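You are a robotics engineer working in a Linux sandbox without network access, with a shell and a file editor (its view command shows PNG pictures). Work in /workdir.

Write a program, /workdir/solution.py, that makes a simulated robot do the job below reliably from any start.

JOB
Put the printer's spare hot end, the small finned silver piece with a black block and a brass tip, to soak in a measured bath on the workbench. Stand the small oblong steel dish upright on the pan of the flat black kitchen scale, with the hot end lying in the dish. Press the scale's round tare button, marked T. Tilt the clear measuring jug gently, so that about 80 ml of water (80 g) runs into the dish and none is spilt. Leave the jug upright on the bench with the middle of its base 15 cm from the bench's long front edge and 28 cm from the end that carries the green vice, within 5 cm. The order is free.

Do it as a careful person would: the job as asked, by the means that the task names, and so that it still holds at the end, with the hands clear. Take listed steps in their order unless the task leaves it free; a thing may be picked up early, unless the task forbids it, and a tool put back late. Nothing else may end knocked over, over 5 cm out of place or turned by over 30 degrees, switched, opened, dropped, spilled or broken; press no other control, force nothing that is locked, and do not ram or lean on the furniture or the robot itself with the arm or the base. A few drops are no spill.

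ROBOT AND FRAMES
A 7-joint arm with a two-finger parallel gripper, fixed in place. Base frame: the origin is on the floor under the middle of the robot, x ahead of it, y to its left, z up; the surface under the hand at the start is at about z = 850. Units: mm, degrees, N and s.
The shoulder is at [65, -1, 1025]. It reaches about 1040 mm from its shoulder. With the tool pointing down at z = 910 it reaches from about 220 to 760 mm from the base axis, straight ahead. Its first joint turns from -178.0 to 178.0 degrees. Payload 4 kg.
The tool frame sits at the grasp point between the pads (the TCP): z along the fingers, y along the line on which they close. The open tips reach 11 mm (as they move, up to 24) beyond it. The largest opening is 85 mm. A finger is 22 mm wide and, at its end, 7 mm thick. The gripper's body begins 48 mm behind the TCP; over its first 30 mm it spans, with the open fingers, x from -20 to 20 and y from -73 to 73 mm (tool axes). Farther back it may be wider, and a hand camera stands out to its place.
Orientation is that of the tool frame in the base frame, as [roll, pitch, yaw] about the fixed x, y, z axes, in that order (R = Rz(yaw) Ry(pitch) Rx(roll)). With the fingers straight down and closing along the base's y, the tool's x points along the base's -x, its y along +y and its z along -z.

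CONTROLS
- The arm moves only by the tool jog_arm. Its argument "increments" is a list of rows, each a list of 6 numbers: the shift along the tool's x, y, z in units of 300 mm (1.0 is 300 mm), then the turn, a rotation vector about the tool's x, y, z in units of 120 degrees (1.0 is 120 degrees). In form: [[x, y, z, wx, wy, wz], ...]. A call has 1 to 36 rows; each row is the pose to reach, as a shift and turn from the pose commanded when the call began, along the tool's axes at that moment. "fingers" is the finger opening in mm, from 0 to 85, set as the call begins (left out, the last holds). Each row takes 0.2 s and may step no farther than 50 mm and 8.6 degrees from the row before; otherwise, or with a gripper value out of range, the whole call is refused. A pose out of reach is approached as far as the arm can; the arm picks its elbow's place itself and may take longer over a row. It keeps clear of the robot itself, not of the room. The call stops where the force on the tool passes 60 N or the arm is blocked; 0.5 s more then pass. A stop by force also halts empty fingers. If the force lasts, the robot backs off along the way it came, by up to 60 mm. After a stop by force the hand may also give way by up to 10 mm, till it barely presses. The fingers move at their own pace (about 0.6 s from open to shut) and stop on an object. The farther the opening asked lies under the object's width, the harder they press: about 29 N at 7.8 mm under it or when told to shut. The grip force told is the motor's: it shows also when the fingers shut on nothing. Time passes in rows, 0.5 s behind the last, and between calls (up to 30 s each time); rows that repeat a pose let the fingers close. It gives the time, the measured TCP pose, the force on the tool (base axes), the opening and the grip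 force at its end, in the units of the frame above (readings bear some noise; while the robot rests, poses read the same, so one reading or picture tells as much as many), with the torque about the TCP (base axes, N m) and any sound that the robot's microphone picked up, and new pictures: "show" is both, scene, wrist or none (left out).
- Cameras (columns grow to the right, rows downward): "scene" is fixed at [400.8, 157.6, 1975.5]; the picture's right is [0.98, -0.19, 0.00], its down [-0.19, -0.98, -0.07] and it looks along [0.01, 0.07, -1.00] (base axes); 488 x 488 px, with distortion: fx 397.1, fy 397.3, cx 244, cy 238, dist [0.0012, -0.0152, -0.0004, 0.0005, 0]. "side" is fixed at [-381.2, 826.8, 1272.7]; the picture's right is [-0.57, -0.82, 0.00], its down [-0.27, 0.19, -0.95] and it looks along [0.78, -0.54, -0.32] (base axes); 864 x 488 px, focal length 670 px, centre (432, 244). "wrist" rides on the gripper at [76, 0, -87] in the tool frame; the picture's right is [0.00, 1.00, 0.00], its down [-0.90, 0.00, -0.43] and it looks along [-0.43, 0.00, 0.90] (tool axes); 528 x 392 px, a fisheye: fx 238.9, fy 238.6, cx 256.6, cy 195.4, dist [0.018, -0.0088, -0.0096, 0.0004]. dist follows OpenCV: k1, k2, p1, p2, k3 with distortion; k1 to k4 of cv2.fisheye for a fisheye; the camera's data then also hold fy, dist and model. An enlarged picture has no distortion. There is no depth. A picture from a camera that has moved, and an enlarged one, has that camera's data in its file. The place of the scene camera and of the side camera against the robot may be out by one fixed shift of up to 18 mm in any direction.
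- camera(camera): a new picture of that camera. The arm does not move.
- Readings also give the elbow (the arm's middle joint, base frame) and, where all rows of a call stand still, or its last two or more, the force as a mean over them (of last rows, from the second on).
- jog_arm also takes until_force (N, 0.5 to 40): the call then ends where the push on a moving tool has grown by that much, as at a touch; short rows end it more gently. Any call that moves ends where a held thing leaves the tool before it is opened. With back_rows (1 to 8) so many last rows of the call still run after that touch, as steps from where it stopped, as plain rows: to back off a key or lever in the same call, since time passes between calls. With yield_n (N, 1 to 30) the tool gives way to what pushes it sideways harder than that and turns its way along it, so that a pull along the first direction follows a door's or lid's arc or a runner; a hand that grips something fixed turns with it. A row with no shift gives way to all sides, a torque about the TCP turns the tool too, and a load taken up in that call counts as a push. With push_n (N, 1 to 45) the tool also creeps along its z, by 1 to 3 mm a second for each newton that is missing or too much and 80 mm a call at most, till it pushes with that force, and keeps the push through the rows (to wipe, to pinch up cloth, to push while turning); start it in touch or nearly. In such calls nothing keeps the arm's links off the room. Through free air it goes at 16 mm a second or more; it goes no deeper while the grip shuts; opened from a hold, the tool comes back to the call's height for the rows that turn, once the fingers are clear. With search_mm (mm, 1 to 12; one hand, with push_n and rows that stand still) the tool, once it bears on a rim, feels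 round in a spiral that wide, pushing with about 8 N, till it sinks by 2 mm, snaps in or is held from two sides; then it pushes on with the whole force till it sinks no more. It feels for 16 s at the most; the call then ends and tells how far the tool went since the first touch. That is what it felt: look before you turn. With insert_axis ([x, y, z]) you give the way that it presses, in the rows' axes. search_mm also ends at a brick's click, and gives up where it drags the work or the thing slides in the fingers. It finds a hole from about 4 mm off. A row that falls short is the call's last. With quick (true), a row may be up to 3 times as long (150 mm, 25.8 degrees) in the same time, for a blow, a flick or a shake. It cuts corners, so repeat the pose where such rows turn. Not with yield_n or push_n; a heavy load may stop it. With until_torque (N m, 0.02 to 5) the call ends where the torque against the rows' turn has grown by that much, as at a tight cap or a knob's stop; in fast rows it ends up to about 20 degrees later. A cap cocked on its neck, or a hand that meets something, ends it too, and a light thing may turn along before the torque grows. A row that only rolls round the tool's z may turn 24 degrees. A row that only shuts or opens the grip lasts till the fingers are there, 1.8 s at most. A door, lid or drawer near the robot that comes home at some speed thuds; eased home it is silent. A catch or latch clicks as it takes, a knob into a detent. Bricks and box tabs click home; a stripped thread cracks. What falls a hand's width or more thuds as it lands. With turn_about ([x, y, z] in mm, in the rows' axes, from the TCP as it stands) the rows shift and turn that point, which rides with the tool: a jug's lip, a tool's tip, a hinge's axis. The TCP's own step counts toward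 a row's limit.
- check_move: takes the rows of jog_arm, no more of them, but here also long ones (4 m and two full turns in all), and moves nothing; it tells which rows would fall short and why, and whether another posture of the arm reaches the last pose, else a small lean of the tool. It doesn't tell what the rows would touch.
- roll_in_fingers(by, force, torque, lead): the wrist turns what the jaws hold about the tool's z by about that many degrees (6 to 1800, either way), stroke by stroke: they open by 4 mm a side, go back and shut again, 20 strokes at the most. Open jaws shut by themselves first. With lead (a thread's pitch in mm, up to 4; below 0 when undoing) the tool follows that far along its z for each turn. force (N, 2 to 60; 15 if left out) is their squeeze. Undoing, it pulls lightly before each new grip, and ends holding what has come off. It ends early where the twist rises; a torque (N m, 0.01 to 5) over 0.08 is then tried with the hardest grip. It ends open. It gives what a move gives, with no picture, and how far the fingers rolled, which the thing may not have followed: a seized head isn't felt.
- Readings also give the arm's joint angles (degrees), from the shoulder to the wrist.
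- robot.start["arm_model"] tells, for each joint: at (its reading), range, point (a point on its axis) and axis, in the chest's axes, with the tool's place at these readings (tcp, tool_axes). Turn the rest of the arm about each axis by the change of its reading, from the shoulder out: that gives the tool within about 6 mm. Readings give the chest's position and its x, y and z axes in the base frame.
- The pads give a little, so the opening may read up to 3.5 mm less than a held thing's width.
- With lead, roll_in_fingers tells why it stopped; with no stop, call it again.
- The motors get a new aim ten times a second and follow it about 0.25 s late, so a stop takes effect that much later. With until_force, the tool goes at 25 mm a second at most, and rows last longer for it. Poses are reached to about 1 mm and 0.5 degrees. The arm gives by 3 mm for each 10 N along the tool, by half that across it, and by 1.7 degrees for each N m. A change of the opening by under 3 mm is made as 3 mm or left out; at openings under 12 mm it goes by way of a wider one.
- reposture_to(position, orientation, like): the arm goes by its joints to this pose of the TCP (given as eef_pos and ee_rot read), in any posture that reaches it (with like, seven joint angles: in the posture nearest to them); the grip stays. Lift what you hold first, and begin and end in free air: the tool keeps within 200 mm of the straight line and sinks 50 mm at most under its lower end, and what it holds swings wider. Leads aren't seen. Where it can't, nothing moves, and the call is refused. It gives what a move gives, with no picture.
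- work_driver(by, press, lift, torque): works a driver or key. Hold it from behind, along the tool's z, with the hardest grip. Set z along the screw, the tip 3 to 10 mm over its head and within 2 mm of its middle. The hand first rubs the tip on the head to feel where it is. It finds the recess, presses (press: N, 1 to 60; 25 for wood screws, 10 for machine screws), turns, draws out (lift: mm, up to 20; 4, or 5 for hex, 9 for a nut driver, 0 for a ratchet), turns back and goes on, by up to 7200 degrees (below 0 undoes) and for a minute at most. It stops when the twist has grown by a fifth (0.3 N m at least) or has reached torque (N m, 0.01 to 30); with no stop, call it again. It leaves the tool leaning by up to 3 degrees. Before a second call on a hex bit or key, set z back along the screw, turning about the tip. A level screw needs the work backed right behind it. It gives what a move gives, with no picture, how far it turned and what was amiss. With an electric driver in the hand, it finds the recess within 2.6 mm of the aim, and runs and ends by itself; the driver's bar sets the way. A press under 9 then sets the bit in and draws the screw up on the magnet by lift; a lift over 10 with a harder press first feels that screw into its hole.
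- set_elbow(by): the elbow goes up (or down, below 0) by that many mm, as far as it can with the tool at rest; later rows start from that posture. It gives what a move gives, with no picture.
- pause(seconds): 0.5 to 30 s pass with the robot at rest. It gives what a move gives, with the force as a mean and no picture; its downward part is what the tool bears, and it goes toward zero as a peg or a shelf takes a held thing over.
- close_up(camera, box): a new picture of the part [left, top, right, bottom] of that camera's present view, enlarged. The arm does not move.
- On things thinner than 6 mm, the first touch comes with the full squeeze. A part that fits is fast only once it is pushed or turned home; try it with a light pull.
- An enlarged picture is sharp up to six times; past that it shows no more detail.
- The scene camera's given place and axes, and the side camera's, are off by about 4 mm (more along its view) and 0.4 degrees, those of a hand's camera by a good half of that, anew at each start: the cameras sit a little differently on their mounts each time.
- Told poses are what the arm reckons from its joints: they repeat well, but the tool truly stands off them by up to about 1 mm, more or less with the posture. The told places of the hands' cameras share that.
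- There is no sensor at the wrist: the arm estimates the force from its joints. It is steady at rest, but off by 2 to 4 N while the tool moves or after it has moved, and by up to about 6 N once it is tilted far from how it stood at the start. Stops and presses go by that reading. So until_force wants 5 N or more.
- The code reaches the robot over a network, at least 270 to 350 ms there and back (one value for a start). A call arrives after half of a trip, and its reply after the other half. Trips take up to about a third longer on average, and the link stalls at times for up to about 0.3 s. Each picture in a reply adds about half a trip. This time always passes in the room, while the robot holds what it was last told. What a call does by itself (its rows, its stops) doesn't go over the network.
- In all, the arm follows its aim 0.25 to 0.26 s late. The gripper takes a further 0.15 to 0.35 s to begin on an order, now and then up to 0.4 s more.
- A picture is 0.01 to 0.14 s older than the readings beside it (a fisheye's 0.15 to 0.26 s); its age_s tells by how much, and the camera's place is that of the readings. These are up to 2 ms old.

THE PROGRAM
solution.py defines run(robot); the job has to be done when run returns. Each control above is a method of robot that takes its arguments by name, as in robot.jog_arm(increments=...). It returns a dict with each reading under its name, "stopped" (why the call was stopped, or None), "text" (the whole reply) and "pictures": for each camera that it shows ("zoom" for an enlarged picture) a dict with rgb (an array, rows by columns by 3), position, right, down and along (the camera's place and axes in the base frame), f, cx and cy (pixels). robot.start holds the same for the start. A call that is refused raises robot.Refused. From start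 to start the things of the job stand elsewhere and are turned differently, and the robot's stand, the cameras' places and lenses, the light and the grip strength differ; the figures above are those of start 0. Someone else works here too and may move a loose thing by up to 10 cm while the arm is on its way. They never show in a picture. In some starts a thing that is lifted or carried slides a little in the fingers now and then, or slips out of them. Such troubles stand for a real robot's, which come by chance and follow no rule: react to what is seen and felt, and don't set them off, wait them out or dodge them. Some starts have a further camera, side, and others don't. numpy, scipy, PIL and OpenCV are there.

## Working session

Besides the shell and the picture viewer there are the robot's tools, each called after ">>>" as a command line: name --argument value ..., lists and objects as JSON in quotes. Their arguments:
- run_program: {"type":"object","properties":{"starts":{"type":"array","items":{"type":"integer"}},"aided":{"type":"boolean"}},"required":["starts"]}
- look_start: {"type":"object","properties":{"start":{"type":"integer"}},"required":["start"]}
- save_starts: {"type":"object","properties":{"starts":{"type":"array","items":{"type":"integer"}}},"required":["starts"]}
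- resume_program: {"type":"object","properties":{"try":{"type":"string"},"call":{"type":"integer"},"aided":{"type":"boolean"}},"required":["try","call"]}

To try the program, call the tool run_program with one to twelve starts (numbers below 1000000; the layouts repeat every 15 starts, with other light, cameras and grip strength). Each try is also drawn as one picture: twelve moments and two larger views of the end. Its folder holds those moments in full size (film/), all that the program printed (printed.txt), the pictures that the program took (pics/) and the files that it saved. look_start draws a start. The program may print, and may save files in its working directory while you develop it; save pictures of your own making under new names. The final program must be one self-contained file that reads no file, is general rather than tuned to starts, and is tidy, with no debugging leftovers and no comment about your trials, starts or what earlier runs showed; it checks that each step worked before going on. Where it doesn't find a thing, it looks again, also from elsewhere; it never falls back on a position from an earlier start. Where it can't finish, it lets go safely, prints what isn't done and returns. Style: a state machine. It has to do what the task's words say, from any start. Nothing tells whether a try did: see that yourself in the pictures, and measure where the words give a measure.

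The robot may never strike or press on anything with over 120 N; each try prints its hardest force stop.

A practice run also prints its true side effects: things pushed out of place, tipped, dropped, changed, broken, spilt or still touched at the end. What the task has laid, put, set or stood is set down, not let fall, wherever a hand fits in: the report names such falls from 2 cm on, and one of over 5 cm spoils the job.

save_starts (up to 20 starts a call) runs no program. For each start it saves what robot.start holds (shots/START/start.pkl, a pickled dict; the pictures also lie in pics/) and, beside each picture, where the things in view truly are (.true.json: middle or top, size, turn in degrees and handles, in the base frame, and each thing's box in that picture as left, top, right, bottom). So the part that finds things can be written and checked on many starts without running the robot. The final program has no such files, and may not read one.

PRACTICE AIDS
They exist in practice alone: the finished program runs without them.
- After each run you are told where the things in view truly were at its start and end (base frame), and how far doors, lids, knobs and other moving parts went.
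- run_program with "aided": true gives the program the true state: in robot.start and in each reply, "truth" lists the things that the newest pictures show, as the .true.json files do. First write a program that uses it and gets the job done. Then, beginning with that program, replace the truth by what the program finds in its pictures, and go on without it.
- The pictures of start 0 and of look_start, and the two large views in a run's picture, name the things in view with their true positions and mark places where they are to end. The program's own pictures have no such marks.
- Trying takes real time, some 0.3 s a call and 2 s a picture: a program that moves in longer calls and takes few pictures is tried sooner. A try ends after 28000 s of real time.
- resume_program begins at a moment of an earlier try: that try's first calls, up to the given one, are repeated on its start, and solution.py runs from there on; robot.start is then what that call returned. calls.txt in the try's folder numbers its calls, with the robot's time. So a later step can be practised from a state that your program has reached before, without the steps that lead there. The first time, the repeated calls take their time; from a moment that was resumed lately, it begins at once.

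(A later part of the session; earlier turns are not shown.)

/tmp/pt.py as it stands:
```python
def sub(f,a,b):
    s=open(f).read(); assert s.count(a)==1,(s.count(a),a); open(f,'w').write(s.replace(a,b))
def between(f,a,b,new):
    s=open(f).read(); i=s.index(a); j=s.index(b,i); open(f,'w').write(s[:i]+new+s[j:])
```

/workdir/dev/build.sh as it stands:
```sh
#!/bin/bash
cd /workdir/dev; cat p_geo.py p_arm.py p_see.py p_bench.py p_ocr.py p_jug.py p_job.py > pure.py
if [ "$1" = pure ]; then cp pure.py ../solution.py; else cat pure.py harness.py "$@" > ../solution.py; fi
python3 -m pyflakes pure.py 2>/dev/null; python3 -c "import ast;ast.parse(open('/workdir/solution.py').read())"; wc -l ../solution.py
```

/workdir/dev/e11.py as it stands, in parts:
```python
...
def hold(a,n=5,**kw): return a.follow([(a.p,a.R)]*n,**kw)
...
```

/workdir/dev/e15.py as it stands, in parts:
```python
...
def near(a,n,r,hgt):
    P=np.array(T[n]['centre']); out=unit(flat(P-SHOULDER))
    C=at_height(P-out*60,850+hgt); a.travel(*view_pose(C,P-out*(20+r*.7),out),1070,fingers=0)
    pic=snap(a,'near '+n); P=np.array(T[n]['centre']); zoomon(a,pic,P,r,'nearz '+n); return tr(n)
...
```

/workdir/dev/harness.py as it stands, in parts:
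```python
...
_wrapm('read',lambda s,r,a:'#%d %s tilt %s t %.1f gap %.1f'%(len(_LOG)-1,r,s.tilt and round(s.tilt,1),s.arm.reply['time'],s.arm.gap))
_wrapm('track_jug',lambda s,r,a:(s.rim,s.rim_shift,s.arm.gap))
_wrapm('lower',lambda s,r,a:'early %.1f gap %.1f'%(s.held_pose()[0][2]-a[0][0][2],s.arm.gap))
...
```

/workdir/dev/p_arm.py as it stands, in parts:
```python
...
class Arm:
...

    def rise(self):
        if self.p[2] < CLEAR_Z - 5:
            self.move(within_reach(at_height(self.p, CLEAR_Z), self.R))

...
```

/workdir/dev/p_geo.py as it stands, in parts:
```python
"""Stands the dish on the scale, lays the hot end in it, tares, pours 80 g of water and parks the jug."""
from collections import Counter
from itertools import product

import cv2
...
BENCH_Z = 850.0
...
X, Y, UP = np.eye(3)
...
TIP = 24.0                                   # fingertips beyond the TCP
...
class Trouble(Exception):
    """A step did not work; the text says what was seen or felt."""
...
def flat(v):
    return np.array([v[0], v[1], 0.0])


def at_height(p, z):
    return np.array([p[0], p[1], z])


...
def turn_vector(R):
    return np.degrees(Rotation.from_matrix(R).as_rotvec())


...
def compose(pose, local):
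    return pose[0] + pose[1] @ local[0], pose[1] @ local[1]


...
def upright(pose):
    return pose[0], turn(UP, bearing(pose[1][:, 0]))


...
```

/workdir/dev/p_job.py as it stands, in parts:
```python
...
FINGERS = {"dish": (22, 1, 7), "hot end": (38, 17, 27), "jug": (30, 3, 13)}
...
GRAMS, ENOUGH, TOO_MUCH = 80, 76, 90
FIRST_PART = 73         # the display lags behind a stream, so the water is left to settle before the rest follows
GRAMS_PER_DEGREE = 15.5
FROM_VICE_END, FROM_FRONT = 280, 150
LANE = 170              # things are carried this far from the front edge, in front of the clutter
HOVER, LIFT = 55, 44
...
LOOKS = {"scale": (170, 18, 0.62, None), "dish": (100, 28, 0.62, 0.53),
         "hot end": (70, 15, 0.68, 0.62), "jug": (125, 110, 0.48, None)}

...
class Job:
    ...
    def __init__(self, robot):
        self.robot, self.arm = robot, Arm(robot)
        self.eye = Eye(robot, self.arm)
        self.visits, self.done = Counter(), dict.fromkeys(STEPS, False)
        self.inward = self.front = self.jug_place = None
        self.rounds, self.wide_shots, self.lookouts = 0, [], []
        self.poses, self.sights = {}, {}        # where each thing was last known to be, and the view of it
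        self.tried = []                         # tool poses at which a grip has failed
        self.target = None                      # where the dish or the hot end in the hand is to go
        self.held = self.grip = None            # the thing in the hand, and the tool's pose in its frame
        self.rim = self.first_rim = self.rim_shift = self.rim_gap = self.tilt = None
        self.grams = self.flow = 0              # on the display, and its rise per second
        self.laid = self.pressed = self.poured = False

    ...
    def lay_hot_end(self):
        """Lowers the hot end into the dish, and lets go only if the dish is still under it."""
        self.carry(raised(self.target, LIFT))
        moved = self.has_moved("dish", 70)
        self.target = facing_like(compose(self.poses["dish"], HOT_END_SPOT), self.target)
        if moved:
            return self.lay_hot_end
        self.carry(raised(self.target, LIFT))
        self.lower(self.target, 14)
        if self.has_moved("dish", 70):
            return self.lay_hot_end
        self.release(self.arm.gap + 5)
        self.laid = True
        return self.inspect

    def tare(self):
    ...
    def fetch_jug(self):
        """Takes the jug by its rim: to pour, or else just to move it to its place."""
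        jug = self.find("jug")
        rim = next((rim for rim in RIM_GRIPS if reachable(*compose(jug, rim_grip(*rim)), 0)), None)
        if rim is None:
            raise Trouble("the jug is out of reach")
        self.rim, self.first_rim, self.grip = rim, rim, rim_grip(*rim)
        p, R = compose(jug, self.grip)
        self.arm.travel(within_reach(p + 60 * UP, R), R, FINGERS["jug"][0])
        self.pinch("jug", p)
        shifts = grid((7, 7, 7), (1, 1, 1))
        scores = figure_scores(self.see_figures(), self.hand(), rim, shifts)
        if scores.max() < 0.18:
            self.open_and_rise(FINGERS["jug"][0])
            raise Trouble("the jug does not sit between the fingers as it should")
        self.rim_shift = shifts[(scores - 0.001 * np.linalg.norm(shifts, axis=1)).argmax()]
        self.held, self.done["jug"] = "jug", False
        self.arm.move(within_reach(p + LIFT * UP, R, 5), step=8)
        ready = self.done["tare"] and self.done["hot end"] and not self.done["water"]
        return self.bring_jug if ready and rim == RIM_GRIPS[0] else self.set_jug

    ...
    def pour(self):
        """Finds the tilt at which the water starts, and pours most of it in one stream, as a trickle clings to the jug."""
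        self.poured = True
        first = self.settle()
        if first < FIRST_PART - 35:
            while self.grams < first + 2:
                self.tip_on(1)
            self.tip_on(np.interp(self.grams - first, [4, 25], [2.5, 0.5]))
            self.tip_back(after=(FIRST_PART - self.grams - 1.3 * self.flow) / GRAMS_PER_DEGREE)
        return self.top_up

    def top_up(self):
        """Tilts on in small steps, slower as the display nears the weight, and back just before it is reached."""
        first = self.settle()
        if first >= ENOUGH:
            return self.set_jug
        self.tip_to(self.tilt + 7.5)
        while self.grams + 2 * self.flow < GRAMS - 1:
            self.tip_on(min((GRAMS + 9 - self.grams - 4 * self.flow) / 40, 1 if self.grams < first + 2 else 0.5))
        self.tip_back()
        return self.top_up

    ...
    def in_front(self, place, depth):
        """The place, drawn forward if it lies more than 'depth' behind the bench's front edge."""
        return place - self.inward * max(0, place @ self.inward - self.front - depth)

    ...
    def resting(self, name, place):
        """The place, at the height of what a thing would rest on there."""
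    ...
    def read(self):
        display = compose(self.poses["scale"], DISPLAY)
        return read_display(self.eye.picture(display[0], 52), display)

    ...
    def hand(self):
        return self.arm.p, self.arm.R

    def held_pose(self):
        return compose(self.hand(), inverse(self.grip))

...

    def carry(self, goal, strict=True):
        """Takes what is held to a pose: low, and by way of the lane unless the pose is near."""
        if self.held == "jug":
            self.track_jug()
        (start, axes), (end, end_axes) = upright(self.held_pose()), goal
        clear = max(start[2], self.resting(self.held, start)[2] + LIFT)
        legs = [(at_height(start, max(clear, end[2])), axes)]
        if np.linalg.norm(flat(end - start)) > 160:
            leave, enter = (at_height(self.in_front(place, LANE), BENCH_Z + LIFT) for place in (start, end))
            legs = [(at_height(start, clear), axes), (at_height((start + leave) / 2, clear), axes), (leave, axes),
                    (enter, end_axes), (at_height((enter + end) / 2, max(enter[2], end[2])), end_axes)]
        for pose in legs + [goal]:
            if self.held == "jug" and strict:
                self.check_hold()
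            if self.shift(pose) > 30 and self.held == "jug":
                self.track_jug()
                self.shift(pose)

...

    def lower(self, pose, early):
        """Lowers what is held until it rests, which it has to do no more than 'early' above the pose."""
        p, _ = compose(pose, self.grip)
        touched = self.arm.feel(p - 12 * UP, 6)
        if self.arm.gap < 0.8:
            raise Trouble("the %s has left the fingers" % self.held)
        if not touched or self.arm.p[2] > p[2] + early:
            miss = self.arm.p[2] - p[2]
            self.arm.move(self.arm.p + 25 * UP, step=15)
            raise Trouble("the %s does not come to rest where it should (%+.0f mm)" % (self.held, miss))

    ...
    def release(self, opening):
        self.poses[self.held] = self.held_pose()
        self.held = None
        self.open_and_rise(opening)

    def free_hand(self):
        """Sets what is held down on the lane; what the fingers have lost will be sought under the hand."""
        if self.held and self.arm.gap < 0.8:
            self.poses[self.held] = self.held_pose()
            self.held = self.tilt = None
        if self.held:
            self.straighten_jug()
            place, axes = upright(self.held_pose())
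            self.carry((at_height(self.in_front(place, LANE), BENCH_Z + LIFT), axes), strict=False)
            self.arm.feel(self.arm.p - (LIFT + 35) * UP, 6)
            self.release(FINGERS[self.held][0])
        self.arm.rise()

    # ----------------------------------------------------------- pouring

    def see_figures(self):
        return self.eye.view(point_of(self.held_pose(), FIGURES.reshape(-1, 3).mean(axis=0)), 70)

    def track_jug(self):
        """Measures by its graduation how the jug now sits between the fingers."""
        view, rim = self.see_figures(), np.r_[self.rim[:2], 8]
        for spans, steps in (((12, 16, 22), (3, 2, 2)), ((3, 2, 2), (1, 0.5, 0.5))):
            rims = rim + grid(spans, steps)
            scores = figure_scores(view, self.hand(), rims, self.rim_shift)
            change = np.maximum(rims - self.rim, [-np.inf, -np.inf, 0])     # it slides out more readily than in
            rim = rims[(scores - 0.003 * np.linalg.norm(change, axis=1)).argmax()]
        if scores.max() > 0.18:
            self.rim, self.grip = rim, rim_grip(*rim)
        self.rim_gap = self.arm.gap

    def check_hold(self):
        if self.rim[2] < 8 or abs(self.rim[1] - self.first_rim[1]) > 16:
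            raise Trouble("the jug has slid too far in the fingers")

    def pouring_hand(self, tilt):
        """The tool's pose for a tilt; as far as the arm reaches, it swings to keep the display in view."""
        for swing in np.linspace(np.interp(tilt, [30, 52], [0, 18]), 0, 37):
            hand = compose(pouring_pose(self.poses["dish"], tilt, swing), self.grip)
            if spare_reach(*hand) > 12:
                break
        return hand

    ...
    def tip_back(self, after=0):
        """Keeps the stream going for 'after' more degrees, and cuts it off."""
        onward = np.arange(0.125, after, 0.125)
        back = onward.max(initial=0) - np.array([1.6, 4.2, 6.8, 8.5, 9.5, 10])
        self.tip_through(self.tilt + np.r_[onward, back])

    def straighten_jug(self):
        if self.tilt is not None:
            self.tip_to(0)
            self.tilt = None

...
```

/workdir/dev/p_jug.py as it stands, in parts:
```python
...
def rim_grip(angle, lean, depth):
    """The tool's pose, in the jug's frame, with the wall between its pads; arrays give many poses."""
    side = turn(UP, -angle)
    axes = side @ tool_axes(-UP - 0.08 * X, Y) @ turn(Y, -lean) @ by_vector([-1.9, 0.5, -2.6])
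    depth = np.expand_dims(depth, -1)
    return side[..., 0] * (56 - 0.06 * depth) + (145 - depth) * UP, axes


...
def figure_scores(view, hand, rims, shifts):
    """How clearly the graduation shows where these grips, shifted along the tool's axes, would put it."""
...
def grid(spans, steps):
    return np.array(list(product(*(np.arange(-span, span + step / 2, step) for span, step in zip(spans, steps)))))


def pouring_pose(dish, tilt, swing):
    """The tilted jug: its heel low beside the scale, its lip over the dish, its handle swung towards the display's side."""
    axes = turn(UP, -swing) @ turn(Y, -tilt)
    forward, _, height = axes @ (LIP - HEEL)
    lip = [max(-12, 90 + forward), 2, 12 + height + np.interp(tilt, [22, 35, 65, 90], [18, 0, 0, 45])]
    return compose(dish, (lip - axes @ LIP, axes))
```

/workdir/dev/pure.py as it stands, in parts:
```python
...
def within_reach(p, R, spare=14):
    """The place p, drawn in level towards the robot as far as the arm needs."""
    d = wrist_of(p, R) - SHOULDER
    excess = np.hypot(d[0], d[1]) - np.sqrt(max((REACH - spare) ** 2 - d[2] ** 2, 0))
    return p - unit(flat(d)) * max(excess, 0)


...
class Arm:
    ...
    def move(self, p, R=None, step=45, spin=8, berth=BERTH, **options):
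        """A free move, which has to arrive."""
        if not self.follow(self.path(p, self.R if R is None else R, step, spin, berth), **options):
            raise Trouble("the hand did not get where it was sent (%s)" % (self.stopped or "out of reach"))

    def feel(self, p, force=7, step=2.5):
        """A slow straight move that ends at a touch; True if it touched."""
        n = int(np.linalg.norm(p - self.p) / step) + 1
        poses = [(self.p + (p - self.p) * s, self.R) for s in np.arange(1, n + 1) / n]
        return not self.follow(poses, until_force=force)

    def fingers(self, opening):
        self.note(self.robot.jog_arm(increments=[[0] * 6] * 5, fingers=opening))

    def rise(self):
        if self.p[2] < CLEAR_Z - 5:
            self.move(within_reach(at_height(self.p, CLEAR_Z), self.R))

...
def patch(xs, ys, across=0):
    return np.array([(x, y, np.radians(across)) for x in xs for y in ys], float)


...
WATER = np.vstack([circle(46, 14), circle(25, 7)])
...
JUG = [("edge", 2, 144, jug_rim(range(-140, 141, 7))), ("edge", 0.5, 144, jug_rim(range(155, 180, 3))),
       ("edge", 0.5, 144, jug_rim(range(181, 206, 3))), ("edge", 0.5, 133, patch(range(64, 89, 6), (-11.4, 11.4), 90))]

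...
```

```bash
cd /workdir/dev; for f in p_geo p_arm p_see p_bench p_ocr p_jug p_job; do cp $f.py /tmp/${f}_v4.py; done; cat /tmp/pt.py; cat > /tmp/patch5.py <<'E'
exec(open('/tmp/pt.py').read())
J='p_job.py'
sub('p_geo.py','from collections import Counter\n','from collections import Counter\nfrom contextlib import suppress\n')
sub('p_see.py','''("edge", 0.5, 133, patch(range(64, 89, 6), (-11.4, 11.4), 90))]''','''("edge", 0.5, 133, patch(range(64, 89, 6), (-11.4, 11.4), 90)),
       ("murky", 1, 40, 0.7 * WATER)]''')
sub(J,'"jug": (125, 110, 0.48, None)','"jug": (125, 110, 0.5, None)')
sub('p_jug.py','90 + forward), 2, 12','90 + forward), 0, 12')
sub(J,'GRAMS_PER_DEGREE = 15.5\n','GRAMS_PER_DEGREE = 8.4  # over the lip of an upright jug; more as it tilts\n')
sub(J,'''            self.tip_back(after=(FIRST_PART - self.grams - 1.3 * self.flow) / GRAMS_PER_DEGREE)
''','''            missing = FIRST_PART - self.grams - 1.3 * self.flow
            self.tip_back(after=missing / GRAMS_PER_DEGREE * np.cos(np.radians(self.tilt)) ** 2)
''')
sub(J,'2 * self.flow < GRAMS - 1:','2 * self.flow < GRAMS - 2:')
sub(J,'''        self.release(self.arm.gap + 5)
        self.laid = True
        return self.inspect
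''','''        self.arm.fingers(self.arm.gap + 3)
        self.arm.move(self.arm.p + 19 * UP, step=6)
        self.arm.fingers(0)                     # open fingers can wedge in the dish, and would take it along
        if self.arm.gap > FINGERS["hot end"][1]:
            return self.lay_hot_end
        self.held, self.laid = None, True
        return self.inspect
''')
sub(J,'''        self.rim = self.first_rim = self.rim_shift = self.rim_gap = self.tilt = None
''','''        self.rim = self.first_rim = self.rim_shift = self.rim_gap = self.least_score = self.tilt = None
        self.hold = None                        # on the jug: firm, weak or lost
''')
sub(J,'if scores.max() < 0.18:','if scores.max() < 0.13:')
sub(J,'''        self.held, self.done["jug"] = "jug", False
''','''        self.held, self.done["jug"], self.least_score = "jug", False, 0.4 * scores.max()
''')
between(J,'    def carry(self','    def lower(self','''    def carry(self, goal, holds=("firm",)):
        """Takes what is held to a pose: low, and by way of the lane unless the pose is near."""
        self.check_hold(holds)
        (start, axes), (end, end_axes) = upright(self.held_pose()), goal
        clear = max(start[2], self.resting(self.held, start)[2] + LIFT)
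        legs = [(at_height(start, max(clear, end[2])), axes)]
        if np.linalg.norm(flat(end - start)) > 160:
            leave, enter = (at_height(self.in_front(place, LANE), BENCH_Z + LIFT) for place in (start, end))
            legs = [(at_height(start, clear), axes), (at_height((start + leave) / 2, clear), axes), (leave, axes),
                    (enter, end_axes), (at_height((enter + end) / 2, max(enter[2], end[2])), end_axes)]
        for pose in self.in_stages(start, legs + [goal]):
            if self.shift(pose) > 20:
                self.check_hold(holds)
        self.shift(goal)

    def in_stages(self, start, legs):
        """The legs, cut short where a jug that has slid down would be dragged through the clutter."""
        for end, axes in legs:
            cluttered = max(start @ self.inward, end @ self.inward) - self.front > LANE + 20
            count = int(np.linalg.norm(end - start) / 45) + 1 if cluttered and self.held == "jug" else 1
            yield from ((place, axes) for place in np.linspace(start, end, count + 1)[1:])
            start = end

    def shift(self, pose):
        """Takes what is held straight to a pose, and tells how far that was."""
        p, R = compose(pose, self.grip)
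        p = within_reach(p, R, 0)
        way = np.linalg.norm(p - self.arm.p) + np.linalg.norm(turn_vector(self.arm.R.T @ R))
        if way > 4:
            self.arm.move(p, R, step=min(way / 3 + 5, 25 if self.held == "jug" else 45), berth=250)
        return way

''')
between(J,'    def free_hand(self','    # ----------------------------------------------------------- pouring','''    def free_hand(self):
        """Sets what is held down, on the lane if the hold lasts; what has dropped will be sought under the hand."""
        if self.held and self.arm.gap >= 0.8:
            with suppress(Trouble):
                self.straighten_jug()
                self.check_hold(("firm", "weak"))
                place, axes = upright(self.held_pose())
                self.carry((at_height(self.in_front(place, LANE), BENCH_Z + LIFT), axes), ("firm", "weak"))
        if self.held and self.arm.gap >= 0.8:
            self.arm.feel(self.arm.p - (LIFT + 35) * UP, 6)
            self.release(FINGERS[self.held][0])
        elif self.held:
            self.poses[self.held] = self.held_pose()
        self.held = self.tilt = None
        self.arm.rise()

''')
between(J,'    def track_jug(self','    def pouring_hand(self','''    def track_jug(self):
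        """Measures by its graduation how the jug now sits between the fingers, and judges the hold."""
        view, rim = self.see_figures(), np.r_[self.rim[:2], self.rim[2] - 20]
        for spans, steps in (((12, 16, 26), (3, 2, 2)), ((3, 2, 2), (1, 0.5, 0.5))):
            rims = rim + grid(spans, steps)
            scores = figure_scores(view, self.hand(), rims, self.rim_shift)
            change = np.maximum(rims - self.rim, [-np.inf, -np.inf, 0])     # it slides out more readily than in
            rim = rims[(scores - 0.003 * np.linalg.norm(change, axis=1)).argmax()]
        self.rim_gap = self.arm.gap
        if scores.max() < self.least_score or rim[2] < -TIP - 4:
            return "lost"
        self.rim, self.grip = rim, rim_grip(*rim)
        return "lost" if rim[2] < -8 else "weak" if rim[2] < 8 or abs(rim[1] - self.first_rim[1]) > 16 else "firm"

    def check_hold(self, holds):
        if self.held == "jug" and self.track_jug() not in holds:
            raise Trouble("the jug has slid too far in the fingers")

''')
sub(J,'''        self.hold = None                        # on the jug: firm, weak or lost
''','')
sub(J,'''        self.track_jug()
        self.tilt = min(self.tilt, np.degrees(np.arcsin(self.held_pose()[1][2, 0]))) - 1.5
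        self.arm.move(*self.pouring_hand(self.tilt), step=5, spin=2)
        self.check_hold()
''','''        hold = self.track_jug()
        self.tilt = min(self.tilt, np.degrees(np.arcsin(self.held_pose()[1][2, 0]))) - 1.5
        self.arm.move(*self.pouring_hand(self.tilt), step=5, spin=2)
        if hold != "firm":
            raise Trouble("the jug has slid too far in the fingers")
''')
E
python3 /tmp/patch5.py; ./build.sh; python3 -m pyflakes pure.py; grep -n "rim\b" p_job.py | head -40
```

```text
def sub(f,a,b):
    s=open(f).read(); assert s.count(a)==1,(s.count(a),a); open(f,'w').write(s.replace(a,b))
def between(f,a,b,new):
    s=open(f).read(); i=s.index(a); j=s.index(b,i); open(f,'w').write(s[:i]+new+s[j:])
1328 ../solution.py
120:        self.rim = self.first_rim = self.rim_shift = self.rim_gap = self.least_score = self.tilt = None
216:        """Takes the jug by its rim: to pour, or else just to move it to its place."""
218:        rim = next((rim for rim in RIM_GRIPS if reachable(*compose(jug, rim_grip(*rim)), 0)), None)
219:        if rim is None:
221:        self.rim, self.first_rim, self.grip = rim, rim, rim_grip(*rim)
226:        scores = figure_scores(self.see_figures(), self.hand(), rim, shifts)
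234:        return self.bring_jug if ready and rim == RIM_GRIPS[0] else self.set_jug
570:        view, rim = self.see_figures(), np.r_[self.rim[:2], self.rim[2] - 20]
572:            rims = rim + grid(spans, steps)
574:            change = np.maximum(rims - self.rim, [-np.inf, -np.inf, 0])     # it slides out more readily than in
575:            rim = rims[(scores - 0.003 * np.linalg.norm(change, axis=1)).argmax()]
577:        if scores.max() < self.least_score or rim[2] < -TIP - 4:
579:        self.rim, self.grip = rim, rim_grip(*rim)
580:        return "lost" if rim[2] < -8 else "weak" if rim[2] < 8 or abs(rim[1] - self.first_rim[1]) > 16 else "firm"
python3.13: No module named pyflakes
```

```bash
cd /workdir/dev; cat > /tmp/patch6.py <<'E'
exec(open('/tmp/pt.py').read())
J='p_job.py'
sub(J,'''        if scores.max() < self.least_score or rim[2] < -TIP - 4:
            return "lost"
        self.rim, self.grip = rim, rim_grip(*rim)
        return "lost" if rim[2] < -8 else "weak" if''','''        if scores.max() < self.least_score or rim[2] < -8:
            return "lost"
        self.rim, self.grip = rim, rim_grip(*rim)
        return "weak" if''')
sub(J,'''                self.check_hold(("firm", "weak"))
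''','')
sub(J,'np.r_[self.rim[:2], self.rim[2] - 20]','self.rim - 20 * UP')
sub(J,'self.rim - 20 * UP','np.subtract(self.rim, [0, 0, 20])')
sub(J,'np.linalg.norm(end - start) / 45)','np.linalg.norm(end - start) / 50)')
sub(J,'''self.arm.p + 19 * UP, step=6)''','''self.arm.p + 20 * UP, step=6)''')
sub(J,'''        if self.arm.gap > FINGERS["hot end"][1]:
            return self.lay_hot_end
        self.held, self.laid = None, True
''','''        if not self.arm.empty():
            return self.lay_hot_end
        self.held, self.laid, self.poses["hot end"] = None, True, self.target
''')
sub(J,'''        if self.arm.gap < 0.8:
            raise Trouble("the %s has left''','''        if self.arm.empty():
            raise Trouble("the %s has left''')
s=open(J).read(); s=s.replace('if self.held and self.arm.gap >= 0.8:','if self.held and not self.arm.empty():'); open(J,'w').write(s)
sub('p_arm.py','''    def rise(self):''','''    def empty(self):
        """Whether the shut fingers have nothing between them."""
        return self.gap < 0.8

    def rise(self):''')
sub('harness.py',"lambda s,r,a:(s.rim,s.rim_shift,s.arm.gap))","lambda s,r,a:(r,s.rim,s.rim_shift,s.arm.gap))")
E
python3 /tmp/patch6.py; ./build.sh; python3 -c "
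import ast,sys; ast.parse(open('/workdir/solution.py').read())"
```

```text
1331 ../solution.py
```

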